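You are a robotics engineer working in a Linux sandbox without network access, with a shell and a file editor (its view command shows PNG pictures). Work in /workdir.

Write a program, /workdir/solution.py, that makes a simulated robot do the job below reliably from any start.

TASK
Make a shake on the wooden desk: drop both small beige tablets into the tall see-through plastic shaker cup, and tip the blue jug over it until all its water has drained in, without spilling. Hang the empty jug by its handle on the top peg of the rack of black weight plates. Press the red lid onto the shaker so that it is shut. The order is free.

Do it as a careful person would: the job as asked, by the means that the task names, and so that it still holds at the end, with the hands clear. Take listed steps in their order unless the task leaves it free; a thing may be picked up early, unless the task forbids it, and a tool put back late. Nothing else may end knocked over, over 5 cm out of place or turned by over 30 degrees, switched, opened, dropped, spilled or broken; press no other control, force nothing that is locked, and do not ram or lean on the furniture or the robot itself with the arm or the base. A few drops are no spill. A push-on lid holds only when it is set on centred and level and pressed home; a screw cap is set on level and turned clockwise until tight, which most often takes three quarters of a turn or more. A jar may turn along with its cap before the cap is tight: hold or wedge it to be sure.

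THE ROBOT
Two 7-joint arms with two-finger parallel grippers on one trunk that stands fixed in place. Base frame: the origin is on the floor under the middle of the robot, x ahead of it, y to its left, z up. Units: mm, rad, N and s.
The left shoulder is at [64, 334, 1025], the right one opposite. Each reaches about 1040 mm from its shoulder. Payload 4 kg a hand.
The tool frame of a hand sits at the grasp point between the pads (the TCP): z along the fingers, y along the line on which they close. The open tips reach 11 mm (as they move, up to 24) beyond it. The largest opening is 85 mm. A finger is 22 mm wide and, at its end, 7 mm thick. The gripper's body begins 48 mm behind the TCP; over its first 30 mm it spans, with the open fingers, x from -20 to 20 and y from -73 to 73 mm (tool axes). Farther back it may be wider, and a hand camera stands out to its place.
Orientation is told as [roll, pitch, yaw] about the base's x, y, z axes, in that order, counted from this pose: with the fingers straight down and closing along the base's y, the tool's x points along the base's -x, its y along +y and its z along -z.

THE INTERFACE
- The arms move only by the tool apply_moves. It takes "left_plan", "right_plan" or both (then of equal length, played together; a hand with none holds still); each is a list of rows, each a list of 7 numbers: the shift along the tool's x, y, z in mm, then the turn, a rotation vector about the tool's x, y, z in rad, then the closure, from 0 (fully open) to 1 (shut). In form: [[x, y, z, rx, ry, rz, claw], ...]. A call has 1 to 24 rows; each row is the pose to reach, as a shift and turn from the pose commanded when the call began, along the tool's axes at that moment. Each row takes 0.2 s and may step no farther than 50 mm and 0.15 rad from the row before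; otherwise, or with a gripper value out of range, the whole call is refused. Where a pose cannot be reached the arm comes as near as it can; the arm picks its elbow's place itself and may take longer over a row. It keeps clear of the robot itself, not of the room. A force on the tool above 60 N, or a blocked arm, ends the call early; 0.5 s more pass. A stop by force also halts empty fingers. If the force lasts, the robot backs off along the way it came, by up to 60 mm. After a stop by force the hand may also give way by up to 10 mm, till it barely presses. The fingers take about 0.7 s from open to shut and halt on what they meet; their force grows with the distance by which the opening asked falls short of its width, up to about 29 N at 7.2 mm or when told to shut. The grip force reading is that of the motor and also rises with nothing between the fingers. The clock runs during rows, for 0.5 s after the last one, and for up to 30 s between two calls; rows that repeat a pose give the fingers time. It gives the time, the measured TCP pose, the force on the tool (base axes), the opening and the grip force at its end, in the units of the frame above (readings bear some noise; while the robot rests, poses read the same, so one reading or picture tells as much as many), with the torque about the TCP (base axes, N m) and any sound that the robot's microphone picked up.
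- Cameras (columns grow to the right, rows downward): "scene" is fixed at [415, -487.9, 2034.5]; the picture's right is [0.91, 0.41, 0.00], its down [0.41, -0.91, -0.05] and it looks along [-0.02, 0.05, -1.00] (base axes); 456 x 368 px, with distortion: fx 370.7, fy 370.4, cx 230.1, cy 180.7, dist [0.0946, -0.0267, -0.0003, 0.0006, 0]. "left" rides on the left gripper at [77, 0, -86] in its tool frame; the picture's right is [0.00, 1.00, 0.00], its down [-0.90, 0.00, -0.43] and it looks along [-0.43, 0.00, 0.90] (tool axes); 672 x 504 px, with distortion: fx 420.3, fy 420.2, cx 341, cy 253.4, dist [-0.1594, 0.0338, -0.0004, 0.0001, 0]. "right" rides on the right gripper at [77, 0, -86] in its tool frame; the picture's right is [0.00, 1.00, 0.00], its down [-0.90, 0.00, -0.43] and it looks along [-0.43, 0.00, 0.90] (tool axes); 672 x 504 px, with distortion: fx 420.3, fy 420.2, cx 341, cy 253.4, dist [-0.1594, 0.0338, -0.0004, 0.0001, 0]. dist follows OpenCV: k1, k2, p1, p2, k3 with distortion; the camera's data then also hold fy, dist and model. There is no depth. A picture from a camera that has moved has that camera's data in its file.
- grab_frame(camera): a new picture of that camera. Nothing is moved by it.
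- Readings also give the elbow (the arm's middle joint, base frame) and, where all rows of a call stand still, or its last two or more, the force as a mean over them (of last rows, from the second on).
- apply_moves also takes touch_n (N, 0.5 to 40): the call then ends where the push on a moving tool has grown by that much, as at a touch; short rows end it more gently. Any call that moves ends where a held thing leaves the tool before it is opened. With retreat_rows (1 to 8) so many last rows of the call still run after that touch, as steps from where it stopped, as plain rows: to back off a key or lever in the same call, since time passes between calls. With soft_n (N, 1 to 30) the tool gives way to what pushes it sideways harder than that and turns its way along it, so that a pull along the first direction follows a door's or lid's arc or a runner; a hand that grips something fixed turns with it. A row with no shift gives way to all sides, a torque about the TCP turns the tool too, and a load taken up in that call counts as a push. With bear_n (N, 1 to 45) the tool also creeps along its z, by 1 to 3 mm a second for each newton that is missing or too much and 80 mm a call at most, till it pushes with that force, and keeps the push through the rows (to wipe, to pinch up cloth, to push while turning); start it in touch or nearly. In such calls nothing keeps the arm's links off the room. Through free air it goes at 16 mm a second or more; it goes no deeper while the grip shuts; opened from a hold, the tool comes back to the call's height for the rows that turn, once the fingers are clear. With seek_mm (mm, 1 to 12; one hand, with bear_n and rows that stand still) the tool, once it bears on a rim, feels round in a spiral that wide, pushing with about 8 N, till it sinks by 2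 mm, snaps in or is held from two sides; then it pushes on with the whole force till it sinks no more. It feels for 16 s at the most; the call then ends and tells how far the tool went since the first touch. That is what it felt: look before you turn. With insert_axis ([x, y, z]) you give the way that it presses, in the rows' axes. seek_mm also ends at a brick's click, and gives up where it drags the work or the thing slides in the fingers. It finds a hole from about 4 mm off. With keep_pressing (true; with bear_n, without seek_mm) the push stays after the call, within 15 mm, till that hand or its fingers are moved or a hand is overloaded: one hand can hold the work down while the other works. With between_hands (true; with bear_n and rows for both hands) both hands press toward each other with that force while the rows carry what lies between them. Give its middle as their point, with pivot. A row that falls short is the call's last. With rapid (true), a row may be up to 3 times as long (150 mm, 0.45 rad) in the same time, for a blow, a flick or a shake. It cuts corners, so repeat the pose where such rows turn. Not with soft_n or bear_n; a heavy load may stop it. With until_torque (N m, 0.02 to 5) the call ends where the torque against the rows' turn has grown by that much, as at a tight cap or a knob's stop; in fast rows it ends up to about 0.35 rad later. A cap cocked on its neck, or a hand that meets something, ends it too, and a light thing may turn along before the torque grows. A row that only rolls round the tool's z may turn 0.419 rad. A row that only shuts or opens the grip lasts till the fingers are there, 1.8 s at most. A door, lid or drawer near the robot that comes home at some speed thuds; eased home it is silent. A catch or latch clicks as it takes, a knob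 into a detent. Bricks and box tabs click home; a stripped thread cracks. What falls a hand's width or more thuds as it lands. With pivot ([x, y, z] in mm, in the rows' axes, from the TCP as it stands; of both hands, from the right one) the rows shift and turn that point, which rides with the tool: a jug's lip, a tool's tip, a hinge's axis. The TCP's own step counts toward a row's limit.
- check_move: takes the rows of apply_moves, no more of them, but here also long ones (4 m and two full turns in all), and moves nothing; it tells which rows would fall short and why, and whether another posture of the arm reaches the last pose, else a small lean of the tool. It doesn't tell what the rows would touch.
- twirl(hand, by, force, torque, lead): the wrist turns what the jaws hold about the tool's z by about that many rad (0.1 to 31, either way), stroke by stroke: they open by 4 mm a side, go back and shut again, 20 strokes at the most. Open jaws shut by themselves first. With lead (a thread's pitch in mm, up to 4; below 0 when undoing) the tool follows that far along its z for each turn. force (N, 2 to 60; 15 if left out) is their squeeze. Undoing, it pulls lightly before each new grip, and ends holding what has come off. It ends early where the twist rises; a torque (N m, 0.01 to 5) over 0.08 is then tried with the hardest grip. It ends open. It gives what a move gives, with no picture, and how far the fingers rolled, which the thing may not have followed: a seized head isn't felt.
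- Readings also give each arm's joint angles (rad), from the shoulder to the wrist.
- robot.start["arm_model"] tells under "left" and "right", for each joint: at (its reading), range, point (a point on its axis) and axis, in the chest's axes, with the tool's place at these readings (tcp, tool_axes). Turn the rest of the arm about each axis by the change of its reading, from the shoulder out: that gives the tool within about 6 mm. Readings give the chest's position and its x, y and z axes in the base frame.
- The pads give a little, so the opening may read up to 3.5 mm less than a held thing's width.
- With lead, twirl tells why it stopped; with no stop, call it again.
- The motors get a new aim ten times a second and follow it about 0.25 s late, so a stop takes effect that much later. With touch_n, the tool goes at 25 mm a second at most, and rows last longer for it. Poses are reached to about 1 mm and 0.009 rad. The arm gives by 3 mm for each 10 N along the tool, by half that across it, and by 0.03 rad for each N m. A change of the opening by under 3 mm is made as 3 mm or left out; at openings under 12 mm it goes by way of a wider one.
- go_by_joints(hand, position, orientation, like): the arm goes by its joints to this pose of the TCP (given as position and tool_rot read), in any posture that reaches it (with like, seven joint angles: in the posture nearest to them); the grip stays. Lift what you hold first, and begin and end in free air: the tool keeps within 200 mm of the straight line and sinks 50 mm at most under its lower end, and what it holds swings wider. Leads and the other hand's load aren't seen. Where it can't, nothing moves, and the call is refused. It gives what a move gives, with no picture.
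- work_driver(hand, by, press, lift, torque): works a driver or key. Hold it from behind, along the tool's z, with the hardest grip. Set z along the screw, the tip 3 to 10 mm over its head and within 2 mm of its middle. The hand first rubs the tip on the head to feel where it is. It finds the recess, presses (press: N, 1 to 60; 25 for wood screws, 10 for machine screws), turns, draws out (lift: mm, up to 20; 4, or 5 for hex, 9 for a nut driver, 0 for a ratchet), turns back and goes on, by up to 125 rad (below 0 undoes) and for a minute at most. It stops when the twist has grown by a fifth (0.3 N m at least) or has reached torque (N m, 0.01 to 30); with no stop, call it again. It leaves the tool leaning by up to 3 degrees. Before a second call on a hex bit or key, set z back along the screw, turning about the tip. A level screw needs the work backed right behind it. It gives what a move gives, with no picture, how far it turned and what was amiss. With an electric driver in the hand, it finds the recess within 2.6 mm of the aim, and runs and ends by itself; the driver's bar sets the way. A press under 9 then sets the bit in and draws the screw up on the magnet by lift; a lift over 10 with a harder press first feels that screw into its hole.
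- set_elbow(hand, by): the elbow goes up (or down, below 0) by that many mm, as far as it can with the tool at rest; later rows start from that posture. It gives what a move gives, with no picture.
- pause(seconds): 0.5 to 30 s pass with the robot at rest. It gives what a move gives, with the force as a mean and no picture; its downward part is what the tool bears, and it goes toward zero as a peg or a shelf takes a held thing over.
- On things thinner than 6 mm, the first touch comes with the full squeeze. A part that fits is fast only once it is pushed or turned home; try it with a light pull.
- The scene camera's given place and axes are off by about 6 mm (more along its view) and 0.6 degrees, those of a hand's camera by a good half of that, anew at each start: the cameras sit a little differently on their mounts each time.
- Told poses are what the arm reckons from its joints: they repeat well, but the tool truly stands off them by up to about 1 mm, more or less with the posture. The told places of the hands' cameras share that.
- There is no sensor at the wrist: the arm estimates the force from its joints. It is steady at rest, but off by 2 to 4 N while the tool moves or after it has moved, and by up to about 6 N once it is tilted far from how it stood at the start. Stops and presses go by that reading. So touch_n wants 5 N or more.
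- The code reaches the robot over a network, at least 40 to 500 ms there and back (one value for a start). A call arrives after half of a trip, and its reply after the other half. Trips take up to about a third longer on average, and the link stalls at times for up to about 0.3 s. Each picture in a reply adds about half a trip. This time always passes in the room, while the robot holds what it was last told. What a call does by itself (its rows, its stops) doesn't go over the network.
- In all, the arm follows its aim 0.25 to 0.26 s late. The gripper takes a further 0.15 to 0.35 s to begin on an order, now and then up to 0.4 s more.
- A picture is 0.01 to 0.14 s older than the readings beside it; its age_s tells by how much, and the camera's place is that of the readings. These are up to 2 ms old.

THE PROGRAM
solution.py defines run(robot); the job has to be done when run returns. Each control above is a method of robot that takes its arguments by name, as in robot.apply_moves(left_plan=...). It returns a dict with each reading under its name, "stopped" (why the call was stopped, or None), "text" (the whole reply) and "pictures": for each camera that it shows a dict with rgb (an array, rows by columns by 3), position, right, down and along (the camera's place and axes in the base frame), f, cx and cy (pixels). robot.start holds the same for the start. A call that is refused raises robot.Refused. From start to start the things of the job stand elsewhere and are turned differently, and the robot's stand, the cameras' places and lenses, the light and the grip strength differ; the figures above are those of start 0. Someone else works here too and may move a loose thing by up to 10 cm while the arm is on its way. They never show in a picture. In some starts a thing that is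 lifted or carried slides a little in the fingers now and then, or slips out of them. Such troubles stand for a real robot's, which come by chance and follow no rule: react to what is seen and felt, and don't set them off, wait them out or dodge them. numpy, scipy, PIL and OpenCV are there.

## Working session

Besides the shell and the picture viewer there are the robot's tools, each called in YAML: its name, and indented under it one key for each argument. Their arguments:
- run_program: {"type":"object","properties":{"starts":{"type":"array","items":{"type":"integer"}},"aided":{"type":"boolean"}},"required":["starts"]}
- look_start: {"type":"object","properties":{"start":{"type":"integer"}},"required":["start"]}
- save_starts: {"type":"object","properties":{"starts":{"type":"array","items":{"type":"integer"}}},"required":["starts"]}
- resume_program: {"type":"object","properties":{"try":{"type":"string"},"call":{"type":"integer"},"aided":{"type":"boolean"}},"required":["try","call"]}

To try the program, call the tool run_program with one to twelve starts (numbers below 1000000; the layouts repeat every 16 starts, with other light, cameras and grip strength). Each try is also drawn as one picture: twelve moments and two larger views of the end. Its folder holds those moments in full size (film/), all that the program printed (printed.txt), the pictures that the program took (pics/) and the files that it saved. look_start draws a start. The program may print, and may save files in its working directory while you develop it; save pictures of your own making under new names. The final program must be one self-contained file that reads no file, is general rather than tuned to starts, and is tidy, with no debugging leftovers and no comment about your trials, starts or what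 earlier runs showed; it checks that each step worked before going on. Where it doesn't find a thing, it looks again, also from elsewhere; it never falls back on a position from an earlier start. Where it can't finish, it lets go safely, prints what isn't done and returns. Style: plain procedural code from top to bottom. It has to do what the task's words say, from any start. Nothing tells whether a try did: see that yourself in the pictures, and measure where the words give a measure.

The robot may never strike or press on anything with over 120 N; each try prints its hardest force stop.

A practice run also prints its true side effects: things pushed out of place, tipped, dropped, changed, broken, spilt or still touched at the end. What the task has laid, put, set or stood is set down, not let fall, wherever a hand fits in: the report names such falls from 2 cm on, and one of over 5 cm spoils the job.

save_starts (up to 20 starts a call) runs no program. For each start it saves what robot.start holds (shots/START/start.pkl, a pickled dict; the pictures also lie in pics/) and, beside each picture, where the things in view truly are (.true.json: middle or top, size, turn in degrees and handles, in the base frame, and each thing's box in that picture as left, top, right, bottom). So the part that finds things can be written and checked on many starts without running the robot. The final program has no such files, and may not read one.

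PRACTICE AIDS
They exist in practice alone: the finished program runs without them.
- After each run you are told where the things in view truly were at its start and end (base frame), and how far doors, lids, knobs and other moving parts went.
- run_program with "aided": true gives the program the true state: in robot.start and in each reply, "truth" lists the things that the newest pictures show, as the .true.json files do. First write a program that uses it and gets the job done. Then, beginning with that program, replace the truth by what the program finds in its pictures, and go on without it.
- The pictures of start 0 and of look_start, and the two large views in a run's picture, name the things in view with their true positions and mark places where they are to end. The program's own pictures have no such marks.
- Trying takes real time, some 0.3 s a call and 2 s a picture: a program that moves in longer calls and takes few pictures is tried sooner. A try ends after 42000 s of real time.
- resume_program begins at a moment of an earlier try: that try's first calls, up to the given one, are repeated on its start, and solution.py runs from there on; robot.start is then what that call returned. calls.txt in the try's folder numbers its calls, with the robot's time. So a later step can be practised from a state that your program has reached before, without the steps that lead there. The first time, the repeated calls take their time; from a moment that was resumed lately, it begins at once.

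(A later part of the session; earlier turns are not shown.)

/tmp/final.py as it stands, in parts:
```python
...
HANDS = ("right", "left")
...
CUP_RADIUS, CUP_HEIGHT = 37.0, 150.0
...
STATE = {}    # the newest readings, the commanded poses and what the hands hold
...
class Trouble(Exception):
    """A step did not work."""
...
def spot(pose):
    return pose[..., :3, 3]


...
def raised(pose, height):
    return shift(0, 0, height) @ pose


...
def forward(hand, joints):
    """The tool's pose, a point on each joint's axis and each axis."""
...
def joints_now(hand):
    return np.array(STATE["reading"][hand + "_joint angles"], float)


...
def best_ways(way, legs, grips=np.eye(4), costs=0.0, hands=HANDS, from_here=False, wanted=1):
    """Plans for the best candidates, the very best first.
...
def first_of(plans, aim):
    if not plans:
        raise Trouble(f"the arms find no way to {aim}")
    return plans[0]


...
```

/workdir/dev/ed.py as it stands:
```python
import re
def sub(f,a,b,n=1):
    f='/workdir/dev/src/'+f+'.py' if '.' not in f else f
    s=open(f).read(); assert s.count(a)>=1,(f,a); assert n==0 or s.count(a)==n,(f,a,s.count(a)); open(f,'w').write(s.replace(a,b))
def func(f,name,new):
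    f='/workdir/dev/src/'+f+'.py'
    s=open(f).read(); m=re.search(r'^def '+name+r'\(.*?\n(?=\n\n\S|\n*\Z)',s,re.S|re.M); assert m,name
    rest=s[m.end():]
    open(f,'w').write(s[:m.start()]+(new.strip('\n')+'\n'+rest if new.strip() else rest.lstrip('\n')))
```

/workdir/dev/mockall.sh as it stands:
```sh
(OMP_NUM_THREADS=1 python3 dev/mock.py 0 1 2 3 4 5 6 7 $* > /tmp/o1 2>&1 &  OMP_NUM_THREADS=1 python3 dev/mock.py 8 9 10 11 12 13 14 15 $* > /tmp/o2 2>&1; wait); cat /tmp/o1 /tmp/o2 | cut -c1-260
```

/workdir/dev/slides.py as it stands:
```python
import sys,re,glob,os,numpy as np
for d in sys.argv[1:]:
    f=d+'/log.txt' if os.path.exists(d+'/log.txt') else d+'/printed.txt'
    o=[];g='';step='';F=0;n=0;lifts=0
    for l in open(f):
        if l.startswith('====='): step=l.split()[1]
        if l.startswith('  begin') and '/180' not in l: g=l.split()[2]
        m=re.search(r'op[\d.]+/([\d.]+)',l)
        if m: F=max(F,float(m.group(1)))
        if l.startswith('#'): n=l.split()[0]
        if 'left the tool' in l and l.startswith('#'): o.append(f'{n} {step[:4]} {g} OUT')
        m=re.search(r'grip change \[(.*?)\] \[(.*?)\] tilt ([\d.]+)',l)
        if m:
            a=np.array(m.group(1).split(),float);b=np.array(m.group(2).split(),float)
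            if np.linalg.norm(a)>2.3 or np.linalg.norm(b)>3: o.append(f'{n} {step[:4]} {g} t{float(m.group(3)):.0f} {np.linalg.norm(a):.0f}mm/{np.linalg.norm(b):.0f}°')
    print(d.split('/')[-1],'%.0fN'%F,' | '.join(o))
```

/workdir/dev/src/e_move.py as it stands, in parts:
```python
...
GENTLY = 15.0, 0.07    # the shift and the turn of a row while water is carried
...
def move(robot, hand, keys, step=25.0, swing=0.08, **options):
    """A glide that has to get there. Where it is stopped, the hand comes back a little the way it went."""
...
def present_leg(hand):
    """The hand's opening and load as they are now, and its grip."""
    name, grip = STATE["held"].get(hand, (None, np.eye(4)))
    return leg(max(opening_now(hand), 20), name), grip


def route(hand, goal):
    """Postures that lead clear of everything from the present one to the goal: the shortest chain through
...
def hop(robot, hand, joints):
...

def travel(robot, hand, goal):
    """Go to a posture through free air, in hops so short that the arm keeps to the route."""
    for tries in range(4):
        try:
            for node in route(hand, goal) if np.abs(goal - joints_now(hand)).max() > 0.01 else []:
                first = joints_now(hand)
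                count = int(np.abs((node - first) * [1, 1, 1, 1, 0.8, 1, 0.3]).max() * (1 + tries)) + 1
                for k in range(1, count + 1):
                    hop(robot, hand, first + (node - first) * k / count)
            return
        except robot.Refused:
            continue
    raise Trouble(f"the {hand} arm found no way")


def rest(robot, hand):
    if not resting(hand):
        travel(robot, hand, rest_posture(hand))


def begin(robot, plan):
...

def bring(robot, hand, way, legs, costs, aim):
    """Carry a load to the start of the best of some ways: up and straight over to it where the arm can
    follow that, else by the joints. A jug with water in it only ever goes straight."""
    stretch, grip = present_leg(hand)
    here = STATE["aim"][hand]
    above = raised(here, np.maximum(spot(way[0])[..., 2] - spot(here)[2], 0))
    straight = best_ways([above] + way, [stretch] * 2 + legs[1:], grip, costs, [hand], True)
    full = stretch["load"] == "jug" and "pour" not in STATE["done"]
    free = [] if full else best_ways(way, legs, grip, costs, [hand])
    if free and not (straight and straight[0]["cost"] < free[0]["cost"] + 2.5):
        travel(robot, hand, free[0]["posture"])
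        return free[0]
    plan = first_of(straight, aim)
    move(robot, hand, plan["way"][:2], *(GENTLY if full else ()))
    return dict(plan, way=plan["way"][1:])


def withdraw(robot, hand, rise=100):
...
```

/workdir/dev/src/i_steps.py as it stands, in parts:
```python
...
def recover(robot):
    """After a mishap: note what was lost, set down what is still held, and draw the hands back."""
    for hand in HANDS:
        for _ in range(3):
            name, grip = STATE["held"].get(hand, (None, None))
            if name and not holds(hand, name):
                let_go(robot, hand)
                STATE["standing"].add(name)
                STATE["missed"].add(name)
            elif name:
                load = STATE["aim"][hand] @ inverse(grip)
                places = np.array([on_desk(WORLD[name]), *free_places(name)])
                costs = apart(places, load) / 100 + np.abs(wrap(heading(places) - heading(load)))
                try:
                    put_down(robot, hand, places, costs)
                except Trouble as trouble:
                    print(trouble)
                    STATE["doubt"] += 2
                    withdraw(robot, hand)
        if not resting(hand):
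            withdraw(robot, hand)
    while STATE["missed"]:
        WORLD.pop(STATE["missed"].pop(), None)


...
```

resume_program:
  try: "023_start69"
  call: 88

```text
start 69: the program ran to its end; ended at 180 s after 7 calls; force stops 0; side effects: milk jug is still touched; picture: runs/024_start69/film.png
truly, at the start (base frame, mm): whey tablet middle [846.0, -142.0, 788.0], turned 21.0 degrees; shaker top [754.0, -236.0, 788.0], turned -154.0 degrees; whey tablet middle [918.0, -98.0, 788.0], turned 126.0 degrees; milk jug middle [788.0, -97.0, 830.0], turned -138.0 degrees; shaker cup middle [754.0, -236.0, 855.0], turned -154.0 degrees; plate tree top peg top [463.0, 364.0, 1132.0], turned -45.0 degrees; weight plate middle [493.0, 394.0, 1117.0], turned -45.0 degrees; weight plate middle [511.0, 412.0, 1117.0], turned -45.0 degrees; weight plate middle [487.0, 387.0, 897.0], turned -45.0 degrees
truly, at the end (base frame, mm): whey tablet middle [846.0, -142.0, 788.0], turned 21.0 degrees; shaker top [754.0, -236.0, 788.0], turned -154.0 degrees; whey tablet middle [918.0, -98.0, 788.0], turned 126.0 degrees; milk jug middle [358.0, 191.0, 1043.0], turned 121.0 degrees; shaker cup middle [754.0, -236.0, 855.0], turned -154.0 degrees; plate tree top peg top [463.0, 364.0, 1132.0], turned -45.0 degrees; weight plate middle [493.0, 394.0, 1117.0], turned -45.0 degrees; weight plate middle [487.0, 387.0, 897.0], turned -45.0 degrees; weight plate middle [511.0, 412.0, 1117.0], turned -45.0 degrees; weight plate middle [509.0, 410.0, 897.0], turned -45.0 degrees
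truly, parts that move: primer can button slides from 0 (shut) to 4 (open) mm: -0 at the start, -0 to -0 on the way, -0 at the end; spray booth lamp switch slides from 0 (shut) to 16 (open) mm: 0 at the start, 0 to 0 on the way, 0 at the end; spray booth fan switch slides from 0 (shut) to 16 (open) mm: 0 at the start, 0 to 0 on the way, 0 at the end
q [ 0.25  0.99 -0.42  1.35 -1.14  1.44  1.73] other [-0.48 -0.45  0.01  1.9   0.01  1.55 -0.01] range [[-3.05 -2.2  -3.05  0.03 -3.05 -2.04 -3.05]
 [ 3.05  2.2   3.05  2.53  3.05  2.04  3.05]]
goal [ 0.33  1.23 -0.6   1.19 -1.37  1.42  2.08]
[[ 0.33  1.23 -0.6   1.19 -1.37  1.42  2.08]]
ok   [ 0.01  0.03 -0.03 -0.02 -0.03 -0.    0.05] off 0.0
ok   [ 0.03  0.08 -0.06 -0.05 -0.08 -0.01  0.12] off 0.01
REF  [ 0.06  0.17 -0.13 -0.11 -0.16 -0.02  0.25] [ 8.04 65.44 24.63]
REF  [ 0.11  0.35 -0.25 -0.22 -0.33 -0.03  0.5 ] [ 34.3  113.31  41.24]
REF  [ 0.22  0.69 -0.51 -0.44 -0.66 -0.06  1.  ] [140.81 157.07  -1.18]
```

```bash
cd /workdir; cat > /tmp/e.py <<'E'
exec(open('/workdir/dev/ed.py').read())
func('e_move','travel','''def travel(robot, hand, goal):
    """Go to a posture through free air, in hops so short that the arm keeps to the route. Where a hop is
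    refused shortly before the goal, the hand feels its way there in rows."""
    for tries in range(4):
        left = np.abs(goal - joints_now(hand)).max()
        nodes = route(hand, goal) if left > 0.01 else []
        if tries and len(nodes) == 1 and left < 0.7:
            move(robot, hand, forward(hand, np.linspace(joints_now(hand), goal, 6))[0], 8, 0.04, touch_n=15)
            return
        try:
            for node in nodes:
                first = joints_now(hand)
                count = int(np.abs((node - first) * [1, 1, 1, 1, 0.8, 1, 0.3]).max() * (1 + tries)) + 1
                for k in range(1, count + 1):
                    hop(robot, hand, first + (node - first) * k / count)
            return
        except robot.Refused:
            continue
    raise Trouble(f"the {hand} arm found no way")
''')
sub('e_move','left = np.abs(goal','remaining = np.abs(goal')
sub('e_move','if left > 0.01','if remaining > 0.01')
sub('e_move','and left < 0.7','and remaining < 0.7')
E
python3 /tmp/e.py; sed -n '/===== pour/,/===== hang/p' runs/023_start71/log.txt | cut -c1-190 | sed -n '12,50p'; for s in 69 71 75 76 77; do tail -12 runs/023_start$s/log.txt | grep "snap\|fit lid" | cut -c1-130; done
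```

```text
      fit jug 0.87 [ 0.6 -0.1 -0.2] [ 0.   0.  -0.1]
#54 113.6 apply r rows2  desk[-285.3  -93.2   71.7] op67.5/24.7 F[1.4 1.3 3.3] slack0.88  
#55 115.5 apply r rows7  desk[-284.5  -93.3   90.4] op67.5/24.6 F[ 0.8  0.6 -2.3] slack0.86  
#56 look right 0.87 [-0.5  0.3  0.2] 
    grip change [-0.7  0.   0.5] [-0.1  0.1 -0.1] tilt 0.2 [0.76] water 1
#57 120.3 apply r rows19  desk[-363.7 -115.8  233.9] op66.0/20.6 F[ 0.2  0.9 -2.8] slack0.86  
#58 124.7 apply r rows19  desk[-582.1 -171.5  233.6] op66.0/20.4 F[ 1.4  2.5 -3.3] slack0.71  
#59 look right 0.87 [-0.5  0.3  0.2] 
    seen: cup [-509.4  -98.7]  moved0.0   scores [0.97, 0.0]
  -- tip ['right'] t=125
#60 look right 0.87 [-0.5  0.3  0.2] 
    grip change [-3.4 -0.   3.2] [-0.6  4.5  1.1] tilt 4.6 [0.22, 0.71] water 1
    seen: cup [-509.4  -98.7]  moved0.0   scores [0.97, 0.0]
#61 128.6 apply r rows12  desk[-561.  -151.5  230.9] op66.0/19.8 F[-0.7  1.5 -2.5] slack0.76  
#62 look right 0.87 [-0.5  0.3  0.2] 
    grip change [-0.1  0.   0. ] [-0.   0.1  0.2] tilt 12.0 [0.77] water 1
    seen: cup [-507.4  -96.1]  moved3.3   scores [1.04, 0.0]
#63 131.6 apply r rows10  desk[-548.2 -137.5  219.6] op66.0/20.6 F[ 1.5  0.4 -2.1] slack0.81  
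#64 look right 0.87 [-0.5  0.3  0.2] 
    grip change [-0.1 -0.  -0. ] [-0.   0.4  0.2] tilt 24.6 [0.82] water 1
    seen: cup [-507.7  -97. ]  moved0.9   scores [1.17, 0.0]
#65 134.6 apply r rows10  desk[-546.4 -136.6  215.8] op65.1/23.2 F[ 0.3  2.1 -3.3] slack0.79  
#66 look right 0.87 [-0.5  0.3  0.2] 
    grip change [-5.5  0.2 -0.9] [-1.  15.3  0.2] tilt 23.5 [0.02, 0.25, 0.73] water 1
#67 137.6 apply r rows10  desk[-575.7 -166.5  250.6] op64.5/22.3 F[ 0.8  0.8 -3.2] slack0.56  
pour: the jug has slid in the fingers
===== recover [] t=138
the arms find no way to set the jug down
  -- withdraw ['right'] t=138
#68 139.7 apply r rows7  desk[-575.6 -166.7  299.7] op64.5/21.1 F[ 0.1  1.1 -4.7] slack0.40  
the arms find no way to set the jug down
  -- withdraw ['right'] t=140
#69 141.7 apply r rows7  desk[-575.7 -166.2  349.6] op64.5/21.2 F[ 0.9  0.9 -2.1] slack0.21  
#70 145.9 apply r rows17  desk[-424.9 -129.8  231. ] op64.5/21.0 F[ 0.4  1.4 -1.4] slack0.83  
#71 150.2 apply r rows16  desk[-274.9  -92.7  112.7] op62.7/22.7 F[ 1.8  0.5 -4.5] slack0.43  
  brought set the jug down cost 7.9 166
  -- set_down ['right'] t=150
#72 151.6 apply r rows4  desk[-275.   -92.8  112.7] op62.7/21.9 F[ 1.8  0.6 -4.5] slack0.43  
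#73 look right 0.87 [-0.5  0.3  0.2] 
#184 357.4 apply r rows12 bear desk[-412.8 -109.4  190.5] op31.6/24.0 F[-8.6 -1.6 44.1] slack0.67  heard: snap
      fit lid 0.94 [-0.4  1.2  2.2] [ 0.  0. -0.]
#184 352.7 apply r rows12 bear desk[-505.8  -97.3  188.5] op32.1/24.6 F[-4.2  0.6 44.9] slack0.36  heard: snap
      fit lid 0.89 [2.2 0.4 1.6] [0. 0. 0.]
#273 542.0 apply r rows12 bear desk[-574.1  -73.6  190.3] op31.6/23.6 F[-7.5 -0.3 44.1] slack0.97  heard: snap
      fit lid 0.88 [ 0.6 -0.   2.1] [0. 0. 0.]
#275 509.4 apply r rows12 bear desk[-537.3  -54.5  191. ] op31.5/40.0 F[-8.7 -3.5 45.3] slack0.87  heard: snap
      fit lid 0.89 [-2.2 -0.8  2. ] [0. 0. 0.]
#195 368.4 apply r rows12 bear desk[-513.   -74.7  188.6] op32.0/27.9 F[-8.1  1.3 44.6] slack0.53  heard: snap
      fit lid 0.93 [0.6 1.6 1.7] [0. 0. 0.]
```

```bash
cd /workdir; cat > /tmp/e.py <<'E'
exec(open('/workdir/dev/ed.py').read())
func('e_move','bring','''def bring(robot, hand, way, legs, costs, aim):
    """Carry a load to the start of the best of some ways: up, across and down to it where the arm can
    follow that, else by the joints. A jug with water in it never goes by the joints."""
    stretch, grip = present_leg(hand)
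    here = STATE["aim"][hand]
    rise = spot(way[0])[..., 2] - spot(here)[2]
    across = [raised(here, np.maximum(rise, 0)), raised(way[0], np.clip(-rise, 0, CUP_HEIGHT))]
    straight = best_ways(across + way, [stretch] * 3 + legs[1:], grip, costs, [hand], True)
    full = stretch["load"] == "jug" and "pour" not in STATE["done"]
    free = [] if full else best_ways(way, legs, grip, costs, [hand])
    if free and not (straight and straight[0]["cost"] < free[0]["cost"] + 2.5):
        travel(robot, hand, free[0]["posture"])
        return free[0]
    plan = first_of(straight, aim)
    move(robot, hand, plan["way"][:3], *(GENTLY if full else ()))
    return dict(plan, way=plan["way"][2:])
''')
sub('i_steps','''    for hand in HANDS:
        for _ in range(3):
            name, grip''','''    for hand in HANDS:
        for _ in range(5):
            name, grip''')
sub('i_steps','''    for hand in HANDS:
        rest(robot, hand)
''','''    for hand in HANDS:
        if hand not in STATE["held"]:
            rest(robot, hand)
''')
E
python3 /tmp/e.py; bash dev/mockall.sh 2>&1 | sed 's/t[RL][0-9]*\/[-0-9]*:[0-9.]* >shaker:[0-9.]* //g' | cut -c1-150; for p in 1 2; do bash dev/mockall.sh -p $p 2>&1 | awk '$2!=5' | cut -c1-220; done
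```

```text
0 5 sim 278 cpu 11 jR0/30:1.2 tip122 >down:1.8 set[-360  -55] jR156/15:1.8 >peg:1.9 lR230/0:1.9 >shaker:0.4
1 5 sim 274 cpu 11 jR330/15:5.8 tip122 >down:1.6 set[-320  -55] jR156/30:1.4 >peg:0.8 lR230/0:2.0 >shaker:0.4
2 5 sim 295 cpu 15 jR330/15:3.5 tip122 >down:1.6 set[-360  -55] jR156/30:1.5 >peg:1.2 lR230/0:2.0 >shaker:0.4
3 5 sim 273 cpu 11 jR0/30:1.2 tip122 >down:2.0 set[-280  -55] jR156/15:1.8 >peg:1.0 lR230/0:1.9 >shaker:0.6
4 5 sim 288 cpu 10 jR345/30:1.2 tip122 >down:2.9 set[-360 -125] jR204/15:2.9 >peg:2.2 lR230/0:1.8 >shaker:0.2
5 5 sim 284 cpu 8 jR320/30:6.1 tip122 >down:4.0 set[-560 -125] jR156/30:2.4 >peg:1.6 lR140/12:2.7 >shaker:0.3
6 5 sim 316 cpu 11 jR140/30:7.2 set[-360  -55] jR30/45:2.4 tip122 >down:5.5 set[-360  -55] jR156/30:5.3 >peg:1.9 lR140/12:2.5 >shaker:0.7
7 5 sim 276 cpu 7 jR330/45:3.9 tip122 >down:8.9 set[-360  -55] jR204/15:8.6 >peg:7.8 lR290/0:2.2 >shaker:0.7
8 5 sim 270 cpu 11 jR15/30:2.3 tip122 >down:1.9 set[-320  -55] jR156/30:1.8 >peg:0.5 lR290/0:2.2 >shaker:0.4
9 5 sim 279 cpu 9 jR330/30:2.1 tip122 >down:1.8 set[-320  -55] jR156/15:1.8 >peg:0.9 lR290/0:2.0 >shaker:0.4
10 5 sim 286 cpu 9 jR30/15:6.7 tip122 >down:1.9 set[-200  -55] jR156/15:1.7 >peg:0.9 lR230/0:1.9 >shaker:0.5
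11 5 sim 312 cpu 12 jL195/60:3.8 set[-400  -55] jR345/30:2.4 tip122 >down:5.2 set[-440  -55] jR156/15:5.0 >peg:2.9 lR140/12:2.5 >shaker:0.7
12 5 sim 327 cpu 10 jR30/45:25.9 set[-360  -55] jR330/30:1.8 tip122 >down:7.1 set[-400  -55] jL180/60:5.8 >peg:2.9 lR140/12:4.5 >shaker:0.2
13 5 sim 318 cpu 11 jL180/60:4.8 set[-360  -55] jR330/30:3.6 tip122 >down:4.1 set[-360  -55] jR204/15:3.9 >peg:3.6 lR290/0:2.0 >shaker:0.5
14 5 sim 277 cpu 7 jR30/45:2.0 tip122 >down:3.3 set[-400  -55] jR156/15:3.2 >peg:1.8 lR140/12:2.4 >shaker:0.2
15 5 sim 289 cpu 12 jR0/30:1.8 tip122 >down:2.0 set[-240  -55] jR156/15:1.9 >peg:1.0 lR220/0:3.1 >shaker:0.7
tablet 1: the arms find no way to take the tablet 1
tablet 1: the arms find no way to take the tablet 1
tablet 1: the arms find no way to take the tablet 1
tablet 1: the arms find no way to take the tablet 1
tablet 1: the arms find no way to take the tablet 1
tablet 1: the arms find no way to take the tablet 1
tablet 1: the arms find no way to take the tablet 1
tablet 1: the arms find no way to take the tablet 1
not done: dropping the first tablet in
not done: pressing the lid on
4 3 sim 287 cpu 13 tL110/45:3.5 >shaker:2.1 jL195/45:3.4 set[-320  -55] jR345/30:2.5 tip122 >down:3.0 set[-360 -125] jR204/15:2.9 >peg:2.1
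tablet 1: the arms find no way to take the tablet 1
tablet 1: the arms find no way to take the tablet 1
tablet 1: the arms find no way to take the tablet 1
tablet 1: the arms find no way to take the tablet 1
tablet 1: the arms find no way to take the tablet 1
tablet 1: the arms find no way to take the tablet 1
tablet 1: the arms find no way to take the tablet 1
tablet 1: the arms find no way to take the tablet 1
not done: dropping the first tablet in
not done: pressing the lid on
5 3 sim 282 cpu 11 jR330/45:13.9 set[-480  -90] jR330/45:3.4 tip122 >down:3.0 set[-520  -90] jR156/30:2.8 >peg:1.7 tR130/60:4.6 >shaker:2.3
tablet 1: the arms find no way to take the tablet 1
tablet 1: the arms find no way to take the tablet 1
tablet 1: the arms find no way to take the tablet 1
tablet 1: the arms find no way to take the tablet 1
tablet 1: the arms find no way to take the tablet 1
tablet 1: the arms find no way to take the tablet 1
tablet 1: the arms find no way to take the tablet 1
tablet 1: the arms find no way to take the tablet 1
not done: dropping the first tablet in
not done: pressing the lid on
7 3 sim 286 cpu 12 tL120/45:3.3 >shaker:2.1 jR220/30:9.9 set[-320  -55] jR320/30:3.9 tip122 >down:8.2 set[-320  -55] jL168/60:6.7 >peg:2.5
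tablet 2: the arms find no way to take the tablet 2
tablet 2: the arms find no way to take the tablet 2
tablet 2: the arms find no way to take the tablet 2
tablet 2: the arms find no way to take the tablet 2
tablet 2: the arms find no way to take the tablet 2
tablet 2: the arms find no way to take the tablet 2
tablet 2: the arms find no way to take the tablet 2
tablet 2: the arms find no way to take the tablet 2
not done: dropping the second tablet in
not done: pressing the lid on
13 3 sim 278 cpu 13 tL120/40:3.2 >shaker:2.1 jL210/45:3.7 set[-360  -55] jR345/30:2.4 tip122 >down:4.0 set[-400 -125] jR204/15:3.9 >peg:3.1
```

```bash
cd /workdir; cat dev/src/*.py > /tmp/final.py; python3 dev/lint.py /tmp/final.py; cat dev/src/*.py dev/hooks.py > solution.py; python3 -c "import solution"
```

```text
unused global run
1821 lines
```

run_program:
  starts: [86,94,91,92,87,93,85,84]

```text
start 86: the program ran to its end; ended at 665 s after 288 calls; force stops 0; side effects: spilled 80 ml or g; something was spilt; picture: runs/025_start86/film.png
truly, at the start (base frame, mm): whey tablet middle [733.0, -296.0, 788.0], turned 81.0 degrees; shaker top [677.0, -233.0, 788.0], turned -61.0 degrees; whey tablet middle [984.0, -67.0, 788.0], turned -167.0 degrees; milk jug middle [836.0, -143.0, 830.0], turned 47.0 degrees; shaker cup middle [677.0, -233.0, 855.0], turned -61.0 degrees; plate tree top peg top [499.0, 399.0, 1132.0], turned -45.0 degrees; weight plate middle [528.0, 429.0, 1117.0], turned -45.0 degrees; weight plate middle [547.0, 447.0, 1117.0], turned -45.0 degrees; primer can button middle [325.0, -608.0, 933.0], slid to -0.0 (shut 0.0, open 4.0)
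truly, at the end (base frame, mm): whey tablet middle [685.0, -248.0, 803.0], turned -148.0 degrees; shaker top [678.0, -233.0, 788.0], turned -61.0 degrees; whey tablet middle [679.0, -218.0, 796.0], turned 156.0 degrees; milk jug middle [1028.0, -119.0, 30.0], turned 23.0 degrees; shaker cup middle [678.0, -233.0, 855.0], turned -61.0 degrees; plate tree top peg top [499.0, 399.0, 1132.0], turned -45.0 degrees; primer can button middle [325.0, -608.0, 933.0], slid to -0.0 (shut 0.0, open 4.0); weight plate middle [528.0, 429.0, 1117.0], turned -45.0 degrees; weight plate middle [547.0, 447.0, 1117.0], turned -45.0 degrees; primer can middle [325.0, -608.0, 851.0], turned 45.0 degrees; weight plate middle [522.0, 423.0, 897.0], turned -45.0 degrees; brush glass middle [438.0, -481.0, 822.0], turned 45.0 degrees; weight plate middle [545.0, 445.0, 897.0], turned -45.0 degrees; sanding block middle [226.0, -693.0, 795.0], turned 45.0 degrees; paint pot lid middle [445.0, -615.0, 819.0], turned -135.0 degrees; paint pot lid middle [410.0, -651.0, 819.0], turned -135.0 degrees
truly, parts that move: primer can button slides from 0 (shut) to 4 (open) mm: -0 at the start, -0 to -0 on the way, -0 at the end; spray booth lamp switch slides from 0 (shut) to 16 (open) mm: 0 at the start, 0 to 0 on the way, 0 at the end; spray booth fan switch slides from 0 (shut) to 16 (open) mm: 0 at the start, 0 to 0 on the way, 0 at the end; coin counter zero button slides from 0 (shut) to 2 (open) mm: -0 at the start, -0 to -0 on the way, -0 at the end; curing box door turns from 0 (shut) to 110 (open) degrees: 0 at the start, 0 to 0 on the way, 0 at the end; paint mixer cup slides from 0 (shut) to 4 (open) mm: -0 at the start, -0 to -0 on the way, -0 at the end
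pour: the jug has slid in the fingers
pour: the jug has slid in the fingers
pour: the jug has slid in the fingers
pour: cannot find: jug
pour: cannot find: jug
pour: cannot find: jug
pour: cannot find: jug
pour: cannot find: jug
not done: pouring the water in
not done: hanging the jug up
not done: pressing the lid on
END ['tablet 1', 'tablet 2'] t=665 calls 288 pics 97 cpu 57

start 94: the program ran to its end; ended at 400 s after 182 calls; force stops 0; side effects: none; picture: runs/025_start94/film.png
truly, at the start (base frame, mm): whey tablet middle [783.0, -273.0, 788.0], turned -177.0 degrees; shaker top [679.0, -324.0, 788.0], turned 76.0 degrees; whey tablet middle [850.0, -94.0, 788.0], turned -82.0 degrees; milk jug middle [837.0, -220.0, 830.0], turned 137.0 degrees; shaker cup middle [679.0, -324.0, 855.0], turned 76.0 degrees; plate tree top peg top [499.0, 329.0, 1132.0], turned -45.0 degrees; weight plate middle [528.0, 358.0, 1117.0], turned -45.0 degrees; weight plate middle [547.0, 377.0, 1117.0], turned -45.0 degrees
truly, at the end (base frame, mm): whey tablet middle [684.0, -336.0, 812.0], turned 120.0 degrees; shaker top [681.0, -324.0, 788.0], turned 77.0 degrees; whey tablet middle [680.0, -325.0, 796.0], turned -109.0 degrees; milk jug middle [475.0, 305.0, 1081.0], turned 124.0 degrees; shaker cup middle [681.0, -324.0, 855.0], turned 77.0 degrees; plate tree top peg top [499.0, 329.0, 1132.0], turned -45.0 degrees; weight plate middle [528.0, 358.0, 1117.0], turned -45.0 degrees; weight plate middle [547.0, 377.0, 1117.0], turned -45.0 degrees; primer can button middle [325.0, -679.0, 933.0], slid to -0.0 (shut 0.0, open 4.0); weight plate middle [522.0, 352.0, 897.0], turned -45.0 degrees; primer can middle [325.0, -679.0,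 851.0], turned 45.0 degrees; weight plate middle [545.0, 375.0, 897.0], turned -45.0 degrees; brush glass middle [438.0, -552.0, 822.0], turned 45.0 degrees
truly, parts that move: primer can button slides from 0 (shut) to 4 (open) mm: -0 at the start, -0 to -0 on the way, -0 at the end; spray booth lamp switch slides from 0 (shut) to 16 (open) mm: 0 at the start, 0 to 0 on the way, 0 at the end; spray booth fan switch slides from 0 (shut) to 16 (open) mm: 0 at the start, 0 to 0 on the way, 0 at the end; coin counter zero button slides from 0 (shut) to 2 (open) mm: -0 at the start, -0 to -0 on the way, -0 at the end
pour: the jug has slid in the fingers
END ['hang', 'lid', 'pour', 'tablet 1', 'tablet 2'] t=400 calls 182 pics 59 cpu 28

start 91: the program ran to its end; ended at 364 s after 194 calls; force stops 0; side effects: none; picture: runs/025_start91/film.png
truly, at the start (base frame, mm): whey tablet middle [683.0, -192.0, 788.0], turned -137.0 degrees; shaker top [650.0, -289.0, 788.0], turned -46.0 degrees; whey tablet middle [962.0, 38.0, 788.0], turned -110.0 degrees; milk jug middle [823.0, -133.0, 830.0], turned -15.0 degrees; shaker cup middle [650.0, -289.0, 855.0], turned -46.0 degrees; plate tree top peg top [499.0, 399.0, 1132.0], turned -45.0 degrees; weight plate middle [528.0, 429.0, 1117.0], turned -45.0 degrees; weight plate middle [547.0, 447.0, 1117.0], turned -45.0 degrees
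truly, at the end (base frame, mm): whey tablet middle [650.0, -295.0, 812.0], turned -157.0 degrees; whey tablet middle [646.0, -292.0, 796.0], turned -173.0 degrees; milk jug middle [464.0, 366.0, 1081.0], turned 125.0 degrees; shaker cup middle [650.0, -286.0, 855.0], turned -48.0 degrees; plate tree top peg top [499.0, 399.0, 1132.0], turned -45.0 degrees; weight plate middle [528.0, 429.0, 1117.0], turned -45.0 degrees; weight plate middle [547.0, 447.0, 1117.0], turned -45.0 degrees; primer can middle [325.0, -608.0, 851.0], turned 45.0 degrees; weight plate middle [522.0, 423.0, 897.0], turned -45.0 degrees; brush glass middle [438.0, -481.0, 822.0], turned 45.0 degrees; weight plate middle [545.0, 445.0, 897.0], turned -45.0 degrees; sanding block middle [226.0, -693.0, 795.0], turned 45.0 degrees
truly, parts that move: spray booth lamp switch slides from 0 (shut) to 16 (open) mm: 0 at the start, 0 to 0 on the way, 0 at the end; spray booth fan switch slides from 0 (shut) to 16 (open) mm: 0 at the start, 0 to 0 on the way, 0 at the end; coin counter zero button slides from 0 (shut) to 2 (open) mm: -0 at the start, -0 to -0 on the way, -0 at the end; card shredder power switch slides from 0 (shut) to 16 (open) mm: 0 at the start, 0 to 0 on the way, 0 at the end
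END ['hang', 'lid', 'pour', 'tablet 1', 'tablet 2'] t=364 calls 194 pics 57 cpu 31

start 92: the program ran to its end; ended at 248 s after 130 calls; force stops 0; side effects: milk jug is still touched; picture: runs/025_start92/film.png
truly, at the start (base frame, mm): whey tablet middle [736.0, -137.0, 788.0], turned 120.0 degrees; shaker top [693.0, -212.0, 788.0], turned 141.0 degrees; whey tablet middle [1005.0, 150.0, 788.0], turned 129.0 degrees; milk jug middle [860.0, -44.0, 830.0], turned 129.0 degrees; shaker cup middle [693.0, -212.0, 855.0], turned 141.0 degrees; plate tree top peg top [534.0, 435.0, 1132.0], turned -45.0 degrees; weight plate middle [564.0, 464.0, 1117.0], turned -45.0 degrees; weight plate middle [582.0, 483.0, 1117.0], turned -45.0 degrees
truly, at the end (base frame, mm): whey tablet middle [704.0, -221.0, 811.0], turned 108.0 degrees; shaker top [693.0, -212.0, 788.0], turned 141.0 degrees; whey tablet middle [689.0, -209.0, 796.0], turned 77.0 degrees; milk jug middle [721.0, -339.0, 1046.0], turned -75.0 degrees; shaker cup middle [693.0, -212.0, 855.0], turned 141.0 degrees; plate tree top peg top [534.0, 435.0, 1132.0], turned -45.0 degrees; coin counter lid middle [820.0, -538.0, 905.0], turned -143.0 degrees; shaker lid middle [799.0, -347.0, 796.0], turned 45.0 degrees; two pence coin middle [640.0, -340.0, 785.0], turned -105.0 degrees; fifty pence coin middle [625.0, -308.0, 785.0], turned 45.0 degrees; coin dish middle [615.0, -332.0, 787.0], turned 45.0 degrees; ten pence coin middle [607.0, -357.0, 785.0], turned -175.0 degrees; pound coin middle [591.0, -323.0, 785.0], turned 115.0 degrees; coin counter zero button middle [776.0, -479.0, 794.0], slid to -0.0 (shut 0.0, open 2.0); expired card middle [650.0, -470.0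, 780.0], turned -140.0 degrees; coin counter middle [814.0, -530.0, 840.0], turned -143.0 degrees
truly, parts that move: primer can button slides from 0 (shut) to 4 (open) mm: -0 at the start, -0 to -0 on the way, -0 at the end; spray booth lamp switch slides from 0 (shut) to 16 (open) mm: 0 at the start, 0 to 0 on the way, 0 at the end; spray booth fan switch slides from 0 (shut) to 16 (open) mm: 0 at the start, 0 to 0 on the way, 0 at the end; coin counter zero button slides from 0 (shut) to 2 (open) mm: -0 at the start, -0 to -0 on the way, -0 at the end
pour: the jug has slid in the fingers
pour: the jug has slid in the fingers
not done: pouring the water in
not done: hanging the jug up
not done: pressing the lid on
END ['tablet 1', 'tablet 2'] t=248 calls 130 pics 40 cpu 22

start 87: the program ran to its end; ended at 336 s after 153 calls; force stops 0; side effects: none; picture: runs/025_start87/film.png
truly, at the start (base frame, mm): whey tablet middle [749.0, -173.0, 788.0], turned 15.0 degrees; shaker top [680.0, -225.0, 788.0], turned -141.0 degrees; whey tablet middle [953.0, 154.0, 788.0], turned -21.0 degrees; milk jug middle [829.0, -80.0, 830.0], turned -108.0 degrees; shaker cup middle [680.0, -225.0, 855.0], turned -141.0 degrees; plate tree top peg top [463.0, 435.0, 1132.0], turned -45.0 degrees; weight plate middle [493.0, 464.0, 1117.0], turned -45.0 degrees; weight plate middle [511.0, 483.0, 1117.0], turned -45.0 degrees
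truly, at the end (base frame, mm): whey tablet middle [673.0, -225.0, 812.0], turned 14.0 degrees; shaker top [680.0, -225.0, 788.0], turned -141.0 degrees; whey tablet middle [678.0, -236.0, 796.0], turned -50.0 degrees; milk jug middle [430.0, 401.0, 1081.0], turned 125.0 degrees; shaker cup middle [680.0, -225.0, 855.0], turned -141.0 degrees; plate tree top peg top [463.0, 435.0, 1132.0], turned -45.0 degrees; primer can button middle [290.0, -573.0, 933.0], slid to -0.0 (shut 0.0, open 4.0); weight plate middle [493.0, 464.0, 1117.0], turned -45.0 degrees; weight plate middle [511.0, 483.0, 1117.0], turned -45.0 degrees; primer can middle [290.0, -573.0, 851.0], turned 45.0 degrees; weight plate middle [487.0, 458.0, 897.0], turned -45.0 degrees; brush glass middle [403.0, -446.0, 822.0], turned 45.0 degrees; weight plate middle [509.0, 481.0, 897.0], turned -45.0 degrees; paint pot lid middle [410.0, -580.0, 819.0], turned -135.0 degrees; paint pot lid middle [375.0, -615.0, 819.0], turned -135.0 degrees; paint pot lid middle [339.0, -651.0, 819.0], turned -135.0 degrees
truly, parts that move: primer can button slides from 0 (shut) to 4 (open) mm: -0 at the start, -0 to -0 on the way, -0 at the end; spray booth lamp switch slides from 0 (shut) to 16 (open) mm: 0 at the start, 0 to 0 on the way, 0 at the end; spray booth fan switch slides from 0 (shut) to 16 (open) mm: 0 at the start, 0 to 0 on the way, 0 at the end; coin counter zero button slides from 0 (shut) to 2 (open) mm: -0 at the start, -0 to -0 on the way, -0 at the end; card shredder power switch slides from 0 (shut) to 16 (open) mm: 0 at the start, 0 to 0 on the way, 0 at the end
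END ['hang', 'lid', 'pour', 'tablet 1', 'tablet 2'] t=335 calls 153 pics 48 cpu 25

start 93: the program ran to its end; ended at 498 s after 216 calls; force stops 0; side effects: none; picture: runs/025_start93/film.png
truly, at the start (base frame, mm): whey tablet middle [695.0, -175.0, 788.0], turned 155.0 degrees; shaker top [659.0, -288.0, 788.0], turned -22.0 degrees; whey tablet middle [983.0, 35.0, 788.0], turned 80.0 degrees; milk jug middle [825.0, -150.0, 830.0], turned -6.0 degrees; shaker cup middle [659.0, -288.0, 855.0], turned -22.0 degrees; plate tree top peg top [463.0, 364.0, 1132.0], turned -45.0 degrees; weight plate middle [493.0, 394.0, 1117.0], turned -45.0 degrees; weight plate middle [511.0, 412.0, 1117.0], turned -45.0 degrees; weight plate middle [486.0, 387.0, 897.0], turned -45.0 degrees
truly, at the end (base frame, mm): whey tablet middle [650.0, -304.0, 803.0], turned 152.0 degrees; shaker top [659.0, -288.0, 788.0], turned -21.0 degrees; whey tablet middle [667.0, -285.0, 796.0], turned 76.0 degrees; milk jug middle [430.0, 330.0, 1081.0], turned 125.0 degrees; shaker cup middle [659.0, -288.0, 855.0], turned -21.0 degrees; plate tree top peg top [463.0, 364.0, 1132.0], turned -45.0 degrees; weight plate middle [493.0, 394.0, 1117.0], turned -45.0 degrees; weight plate middle [511.0, 412.0, 1117.0], turned -45.0 degrees; primer can button middle [290.0, -643.0, 933.0], slid to -0.0 (shut 0.0, open 4.0); weight plate middle [486.0, 387.0, 897.0], turned -45.0 degrees; primer can middle [290.0, -643.0, 851.0], turned 45.0 degrees; weight plate middle [509.0, 410.0, 897.0], turned -45.0 degrees; brush glass middle [403.0, -516.0, 822.0], turned 45.0 degrees; paint pot lid middle [410.0, -651.0, 819.0], turned -135.0 degrees; paint pot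 lid middle [375.0, -686.0, 819.0], turned -135.0 degrees
truly, parts that move: primer can button slides from 0 (shut) to 4 (open) mm: -0 at the start, -0 to -0 on the way, -0 at the end; spray booth lamp switch slides from 0 (shut) to 16 (open) mm: 0 at the start, 0 to 0 on the way, 0 at the end; spray booth fan switch slides from 0 (shut) to 16 (open) mm: 0 at the start, 0 to 0 on the way, 0 at the end; coin counter zero button slides from 0 (shut) to 2 (open) mm: -0 at the start, -0 to -0 on the way, -0 at the end
hang: the jug has slid in the fingers
END ['hang', 'lid', 'pour', 'tablet 1', 'tablet 2'] t=498 calls 216 pics 65 cpu 34

start 85: the program ran to its end; ended at 528 s after 230 calls; force stops 0; side effects: none; picture: runs/025_start85/film.png
truly, at the start (base frame, mm): whey tablet middle [846.0, -142.0, 788.0], turned 21.0 degrees; shaker top [754.0, -236.0, 788.0], turned -154.0 degrees; whey tablet middle [918.0, -98.0, 788.0], turned 126.0 degrees; milk jug middle [788.0, -97.0, 830.0], turned -138.0 degrees; shaker cup middle [754.0, -236.0, 855.0], turned -154.0 degrees; plate tree top peg top [463.0, 364.0, 1132.0], turned -45.0 degrees; weight plate middle [493.0, 394.0, 1117.0], turned -45.0 degrees; weight plate middle [511.0, 412.0, 1117.0], turned -45.0 degrees; weight plate middle [487.0, 387.0, 897.0], turned -45.0 degrees
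truly, at the end (base frame, mm): shaker top [757.0, -234.0, 788.0], turned -154.0 degrees; milk jug middle [440.0, 341.0, 1081.0], turned 135.0 degrees; shaker cup middle [757.0, -234.0, 855.0], turned -154.0 degrees; plate tree top peg top [463.0, 364.0, 1132.0], turned -45.0 degrees; weight plate middle [493.0, 394.0, 1117.0], turned -45.0 degrees; weight plate middle [511.0, 412.0, 1117.0], turned -45.0 degrees; primer can button middle [290.0, -644.0, 933.0], slid to -0.0 (shut 0.0, open 4.0); weight plate middle [487.0, 387.0, 897.0], turned -45.0 degrees; primer can middle [290.0, -644.0, 851.0], turned 45.0 degrees; weight plate middle [509.0, 410.0, 897.0], turned -45.0 degrees; brush glass middle [403.0, -516.0, 822.0], turned 45.0 degrees; paint pot lid middle [410.0, -651.0, 819.0], turned -135.0 degrees; paint pot lid middle [375.0, -686.0, 819.0], turned -135.0 degrees
truly, parts that move: primer can button slides from 0 (shut) to 4 (open) mm: -0 at the start, -0 to -0 on the way, -0 at the end; spray booth lamp switch slides from 0 (shut) to 16 (open) mm: 0 at the start, 0 to 0 on the way, 0 at the end; spray booth fan switch slides from 0 (shut) to 16 (open) mm: 0 at the start, 0 to 0 on the way, 0 at the end; coin counter zero button slides from 0 (shut) to 2 (open) mm: -0 at the start, -0 to -0 on the way, -0 at the end
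tablet 2: the tablet 2 could not be gripped
END ['hang', 'lid', 'pour', 'tablet 1', 'tablet 2'] t=528 calls 230 pics 69 cpu 38

start 84: the program ran to its end; ended at 451 s after 212 calls; force stops 0; side effects: none; picture: runs/025_start84/film.png
truly, at the start (base frame, mm): whey tablet middle [710.0, -284.0, 788.0], turned 179.0 degrees; shaker top [600.0, -314.0, 788.0], turned 30.0 degrees; whey tablet middle [975.0, 20.0, 788.0], turned 166.0 degrees; milk jug middle [782.0, -190.0, 830.0], turned -112.0 degrees; shaker cup middle [600.0, -314.0, 855.0], turned 30.0 degrees; plate tree top peg top [428.0, 329.0, 1132.0], turned -45.0 degrees; weight plate middle [458.0, 358.0, 1117.0], turned -45.0 degrees; weight plate middle [476.0, 377.0, 1117.0], turned -45.0 degrees; weight plate middle [451.0, 352.0, 897.0], turned -45.0 degrees; weight plate middle [474.0, 375.0, 897.0], turned -45.0 degrees
truly, at the end (base frame, mm): whey tablet middle [610.0, -322.0, 804.0], turned 126.0 degrees; milk jug middle [404.0, 305.0, 1081.0], turned 125.0 degrees; shaker cup middle [599.0, -312.0, 855.0], turned 30.0 degrees; plate tree top peg top [428.0, 329.0, 1132.0], turned -45.0 degrees; weight plate middle [458.0, 358.0, 1117.0], turned -45.0 degrees; weight plate middle [476.0, 377.0, 1117.0], turned -45.0 degrees; primer can button middle [254.0, -679.0, 933.0], slid to -0.0 (shut 0.0, open 4.0); weight plate middle [451.0, 352.0, 897.0], turned -45.0 degrees; weight plate middle [474.0, 375.0, 897.0], turned -45.0 degrees; brush glass middle [368.0, -552.0, 822.0], turned 45.0 degrees; primer can middle [254.0, -679.0, 851.0], turned 45.0 degrees; shaker lid middle [599.0, -312.0, 947.0], turned 45.0 degrees; pound coin middle [485.0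, -429.0, 785.0], turned 115.0 degrees; paint pot lid middle [375.0, -686.0, 819.0], turned -135.0 degrees
truly, parts that move: primer can button slides from 0 (shut) to 4 (open) mm: -0 at the start, -0 to -0 on the way, -0 at the end; spray booth lamp switch slides from 0 (shut) to 16 (open) mm: 0 at the start, 0 to 0 on the way, 0 at the end; spray booth fan switch slides from 0 (shut) to 16 (open) mm: 0 at the start, 0 to 0 on the way, 0 at the end; coin counter zero button slides from 0 (shut) to 2 (open) mm: -0 at the start, -0 to -0 on the way, -0 at the end; card shredder power switch slides from 0 (shut) to 16 (open) mm: 0 at the start, 0 to 0 on the way, 0 at the end
pour: the jug has slid in the fingers
END ['hang', 'lid', 'pour', 'tablet 1', 'tablet 2'] t=451 calls 212 pics 65 cpu 37
```

```bash
cd /workdir; python3 dev/slides.py runs/025_*; sed -n '/===== pour/,$p' runs/025_start92/log.txt | cut -c1-165 | grep -v "fit jug\|look " | head -75
```

```text
025_start84 32N #97 pour 345/30 t1 6mm/2° | #150 pour 345/30 t1 5mm/2°
025_start85 24N 
025_start86 32N #100 pour 30/45 t47 4mm/16° | #133 pour 30/45 t38 4mm/13° | #168 pour 30/45 t48 4mm/15°
025_start87 33N 
025_start91 35N 
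025_start92 21N #63 pour 30/45 t0 3mm/1° | #86 pour 330/30 t0 14mm/1° | #123 pour 330/30 t44 5mm/18°
025_start93 38N #144 hang 204/15 t2 19mm/2°
025_start94 34N #74 pour 30/45 t4 6mm/4° | #121 pour 30/45 t6 5mm/6°
===== pour [] t=94
  -- take ['jug'] t=94
  begin right 30/45 cost 26.0
    seen: jug [-304.6  -65.8]  moved1.8   scores [0.39, 0.83, 0.0]
#52 110.2 apply r rows4  desk[-329.   -10.6  135.6] op85.2/0.1 F[-5.1  0.8 -2.4] slack0.82  
#53 113.1 apply r rows10 touch desk[-314.7  -43.1  100.2] op85.2/0.1 F[-2.9  0.4 -2.8] slack0.70  
#55 115.8 apply r rows8 touch desk[-304.8  -65.7   74.9] op85.2/0.0 F[-3.7  0.7 -2.1] slack0.59  
#57 118.2 apply r rows2  desk[-304.8  -65.8   76.2] op66.5/20.7 F[-4.2  2.3 -1.7] slack0.59  
#58 120.2 apply r rows7  desk[-304.3  -65.8   95. ] op66.5/20.7 F[-3.4  0.3 -5. ] slack0.57  
    grip change [-0.4  0.2  0.3] [0.  0.1 0.2] tilt 0.2 [0.75] water 1
#60 124.2 apply r rows16  desk[-330.8  -61.2  111.2] op64.8/17.7 F[-2.8 -0.2 -5.4] slack1.11  
#61 127.9 apply r rows16  desk[-360.7  -54.6  110.3] op64.8/18.1 F[-0.1  0.  -4.9] slack0.46  
  -- set_down ['right'] t=128
#62 129.3 apply r rows4  desk[-360.4  -55.   110.9] op64.8/18.2 F[ 0.  -0.1 -4.6] slack0.46  
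    grip change [-2.6  0.   2.2] [-0.3 -0.1  0.4] tilt 0.2 [0.77] water 1
#64 131.1 apply r rows5  desk[-359.5  -55.1   98.9] op64.8/17.8 F[-0.9  0.1 -4.7] slack0.44  
    grip change [-0. -0.  0.] [-0.2  0.   0.3] tilt 0.3 [0.72] water 1
#66 133.2 apply r rows7 touch desk[-360.3  -55.1   85.4] op64.8/18.2 F[-1.3  0.1 -4.6] slack0.44  
#67 136.2 apply r rows15 touch desk[-359.2  -54.8   78.9] op64.8/18.3 F[-0.5  0.7 -2.4] slack0.44 stopped in row 12 (right hand): the force on the tool changed by as
#68 137.6 apply r rows2  desk[-360.   -54.6   79.2] op85.2/0.0 F[-0.2  0.  -1.1] slack0.45  
#69 140.7 apply r rows12  desk[-411.2  -85.6  138.8] op85.2/0.0 F[ 0.6  0.2 -1.6] slack0.52  
    seen: jug [-359.9  -54.7]  moved0.3   scores [0.36, 0.85, 0.0]
  -- take ['jug'] t=141
  begin right 330/30 cost 1.8
    seen: jug [-359.7  -55. ]  moved0.4   scores [0.48, 0.87, 0.0]
#75 150.8 apply r rows4  desk[-396.5  -32.7  146.2] op85.2/0.0 F[-1.4 -1.3 -1.2] slack1.07  
#76 153.7 apply r rows10 touch desk[-374.6  -46.7  102.6] op85.2/0.2 F[-3.3 -0.1 -0.2] slack0.99  
#78 156.4 apply r rows8 touch desk[-359.4  -54.4   72.1] op85.2/0.0 F[-2.2 -0.2 -1.8] slack0.92  
#80 158.6 apply r rows2  desk[-359.6  -54.9   72.7] op67.2/20.7 F[-3.   0.2 -1.7] slack0.92  
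#81 161.1 apply r rows7  desk[-359.5  -55.1   92.3] op63.2/20.1 F[-2.6  0.5 -4.4] slack0.91  
    grip change [-0.8 -0.4  0.8] [-0.3 -0.3 -0.1] tilt 0.5 [0.55] water 1
#83 165.4 apply r rows17  desk[-413.8  -77.   235.6] op62.0/18.7 F[-1.8  0.  -4.2] slack0.83  
#84 169.4 apply r rows17  desk[-598.8 -151.5  235.1] op62.0/18.0 F[-1.1  0.3 -3.6] slack0.56  
    seen: cup [-538.8  -48.5]  moved1.8   scores [1.51, 0.0]
  -- tip ['right'] t=169
    grip change [-5.8  0.6 12.4] [ 0.3 -0.3 -0.8] tilt 0.4 [0.55, 0.5, 0.85] water 1
#87 171.6 apply r rows5  desk[-591.3 -138.5  259.3] op62.0/18.6 F[-0.8 -1.3 -4.7] slack0.53  
pour: the jug has slid in the fingers
===== recover [] t=172
#88 175.6 apply r rows16  desk[-412.2  -73.6  258.9] op62.0/18.3 F[-1.7 -0.8 -2.4] slack0.67  
#89 179.4 apply r rows16  desk[-361.   -54.6  121.1] op62.0/18.8 F[-2.1 -0.8 -4.6] slack0.84  
  brought set the jug down cost 4.0 99
  -- set_down ['right'] t=179
#90 180.8 apply r rows4  desk[-360.8  -54.6  121.6] op62.0/18.8 F[-2.1 -0.7 -4.6] slack0.84  
    grip change [-0. -0.  0.] [ 0.2  0.1 -0. ] tilt 0.3 [0.85] water 1
#92 182.5 apply r rows5  desk[-360.5  -54.6  106.6] op62.0/18.3 F[-2.4 -0.8 -3.7] slack0.86  
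    grip change [-0.  0. -0.] [ 0.1 -0.1 -0. ] tilt 0.3 [0.86] water 1
#94 184.7 apply r rows7 touch desk[-360.6  -54.8   92.3] op62.0/18.4 F[-2.4 -0.5 -4.8] slack0.87  
#95 187.7 apply r rows15 touch desk[-360.5  -54.3   86.9] op62.0/18.3 F[-1.9  0.6 -2.5] slack0.89 stopped in row 12 (right hand): the force on the tool changed by as
#96 189.1 apply r rows2  desk[-361.5  -54.2   86.8] op85.2/0.0 F[-1.8 -0.9 -1.6] slack0.89  
#97 192.0 apply r rows12  desk[-403.9  -47.   160.2] op85.2/0.0 F[-2.4 -0.4 -1.6] slack1.02  
    seen: jug [-359.   -54.5]  moved1.1   scores [0.46, 0.91, 0.0]
  -- withdraw ['right'] t=192
#99 196.7 apply r rows16  desk[-448.6  -38.1  337.9] op85.2/0.0 F[-1.5  0.6 -1.6] slack0.80  
===== pour [] t=197
  -- take ['jug'] t=197
  begin right 330/30 cost 1.5
    seen: jug [-359.   -54.4]  moved0.1   scores [0.43, 0.88, 0.0]
#102 201.6 apply r rows4  desk[-401.1  -47.1  146.1] op85.2/0.1 F[-1.8 -0.9 -0.8] slack1.01  
#103 204.5 apply r rows10 touch desk[-375.9  -51.5  102.4] op85.2/0.0 F[-2.9  0.3 -0.5] slack0.93  
#105 207.1 apply r rows8 touch desk[-359.1  -54.    72.2] op85.2/0.0 F[-3.1 -0.5 -1.3] slack0.87  
#107 209.4 apply r rows2  desk[-359.2  -54.1   73. ] op67.2/20.8 F[-2.6  0.1 -1.3] slack0.87  
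#108 211.4 apply r rows7  desk[-359.1  -54.1   93.1] op67.2/20.8 F[-2.6  0.6 -4.2] slack0.85  
    grip change [ 0.  -0.   0.9] [0.2 0.  0. ] tilt 0.3 [0.78] water 1
#110 215.6 apply r rows17  desk[-413.3  -75.8  235.1] op65.2/17.0 F[-0.6  0.1 -4.2] slack0.71  
#111 219.5 apply r rows17  desk[-597.9 -151.1  235.1] op65.2/17.1 F[-0.7 -0.8 -4. ] slack0.57  
    seen: cup [-538.8  -48.6]  moved0.1   scores [1.49, 0.0]
  -- tip ['right'] t=220
    grip change [-0.4  0.1 -0.2] [-0.1  0.4  0. ] tilt 0.6 [0.62] water 1
    seen: cup [-538.9  -48.5]  moved0.0   scores [1.5, 0.0]
#114 223.0 apply r rows10  desk[-575.7 -113.6  228.4] op65.2/16.9 F[-0.9  0.3 -3.9] slack0.76  
    grip change [-0.6  0.1  1.6] [-0.  -0.2 -0.6] tilt 12.4 [0.66] water 1
    seen: cup [-539.9  -49.3]  moved1.3   scores [1.52, 0.0]
#116 226.0 apply r rows10  desk[-570.  -101.5  218.4] op65.2/17.2 F[-1.4  0.7 -4.3] slack0.87  
    grip change [-0.4  0.1  0.7] [-0.1 -0.4 -0.7] tilt 25.3 [0.64] water 1
```

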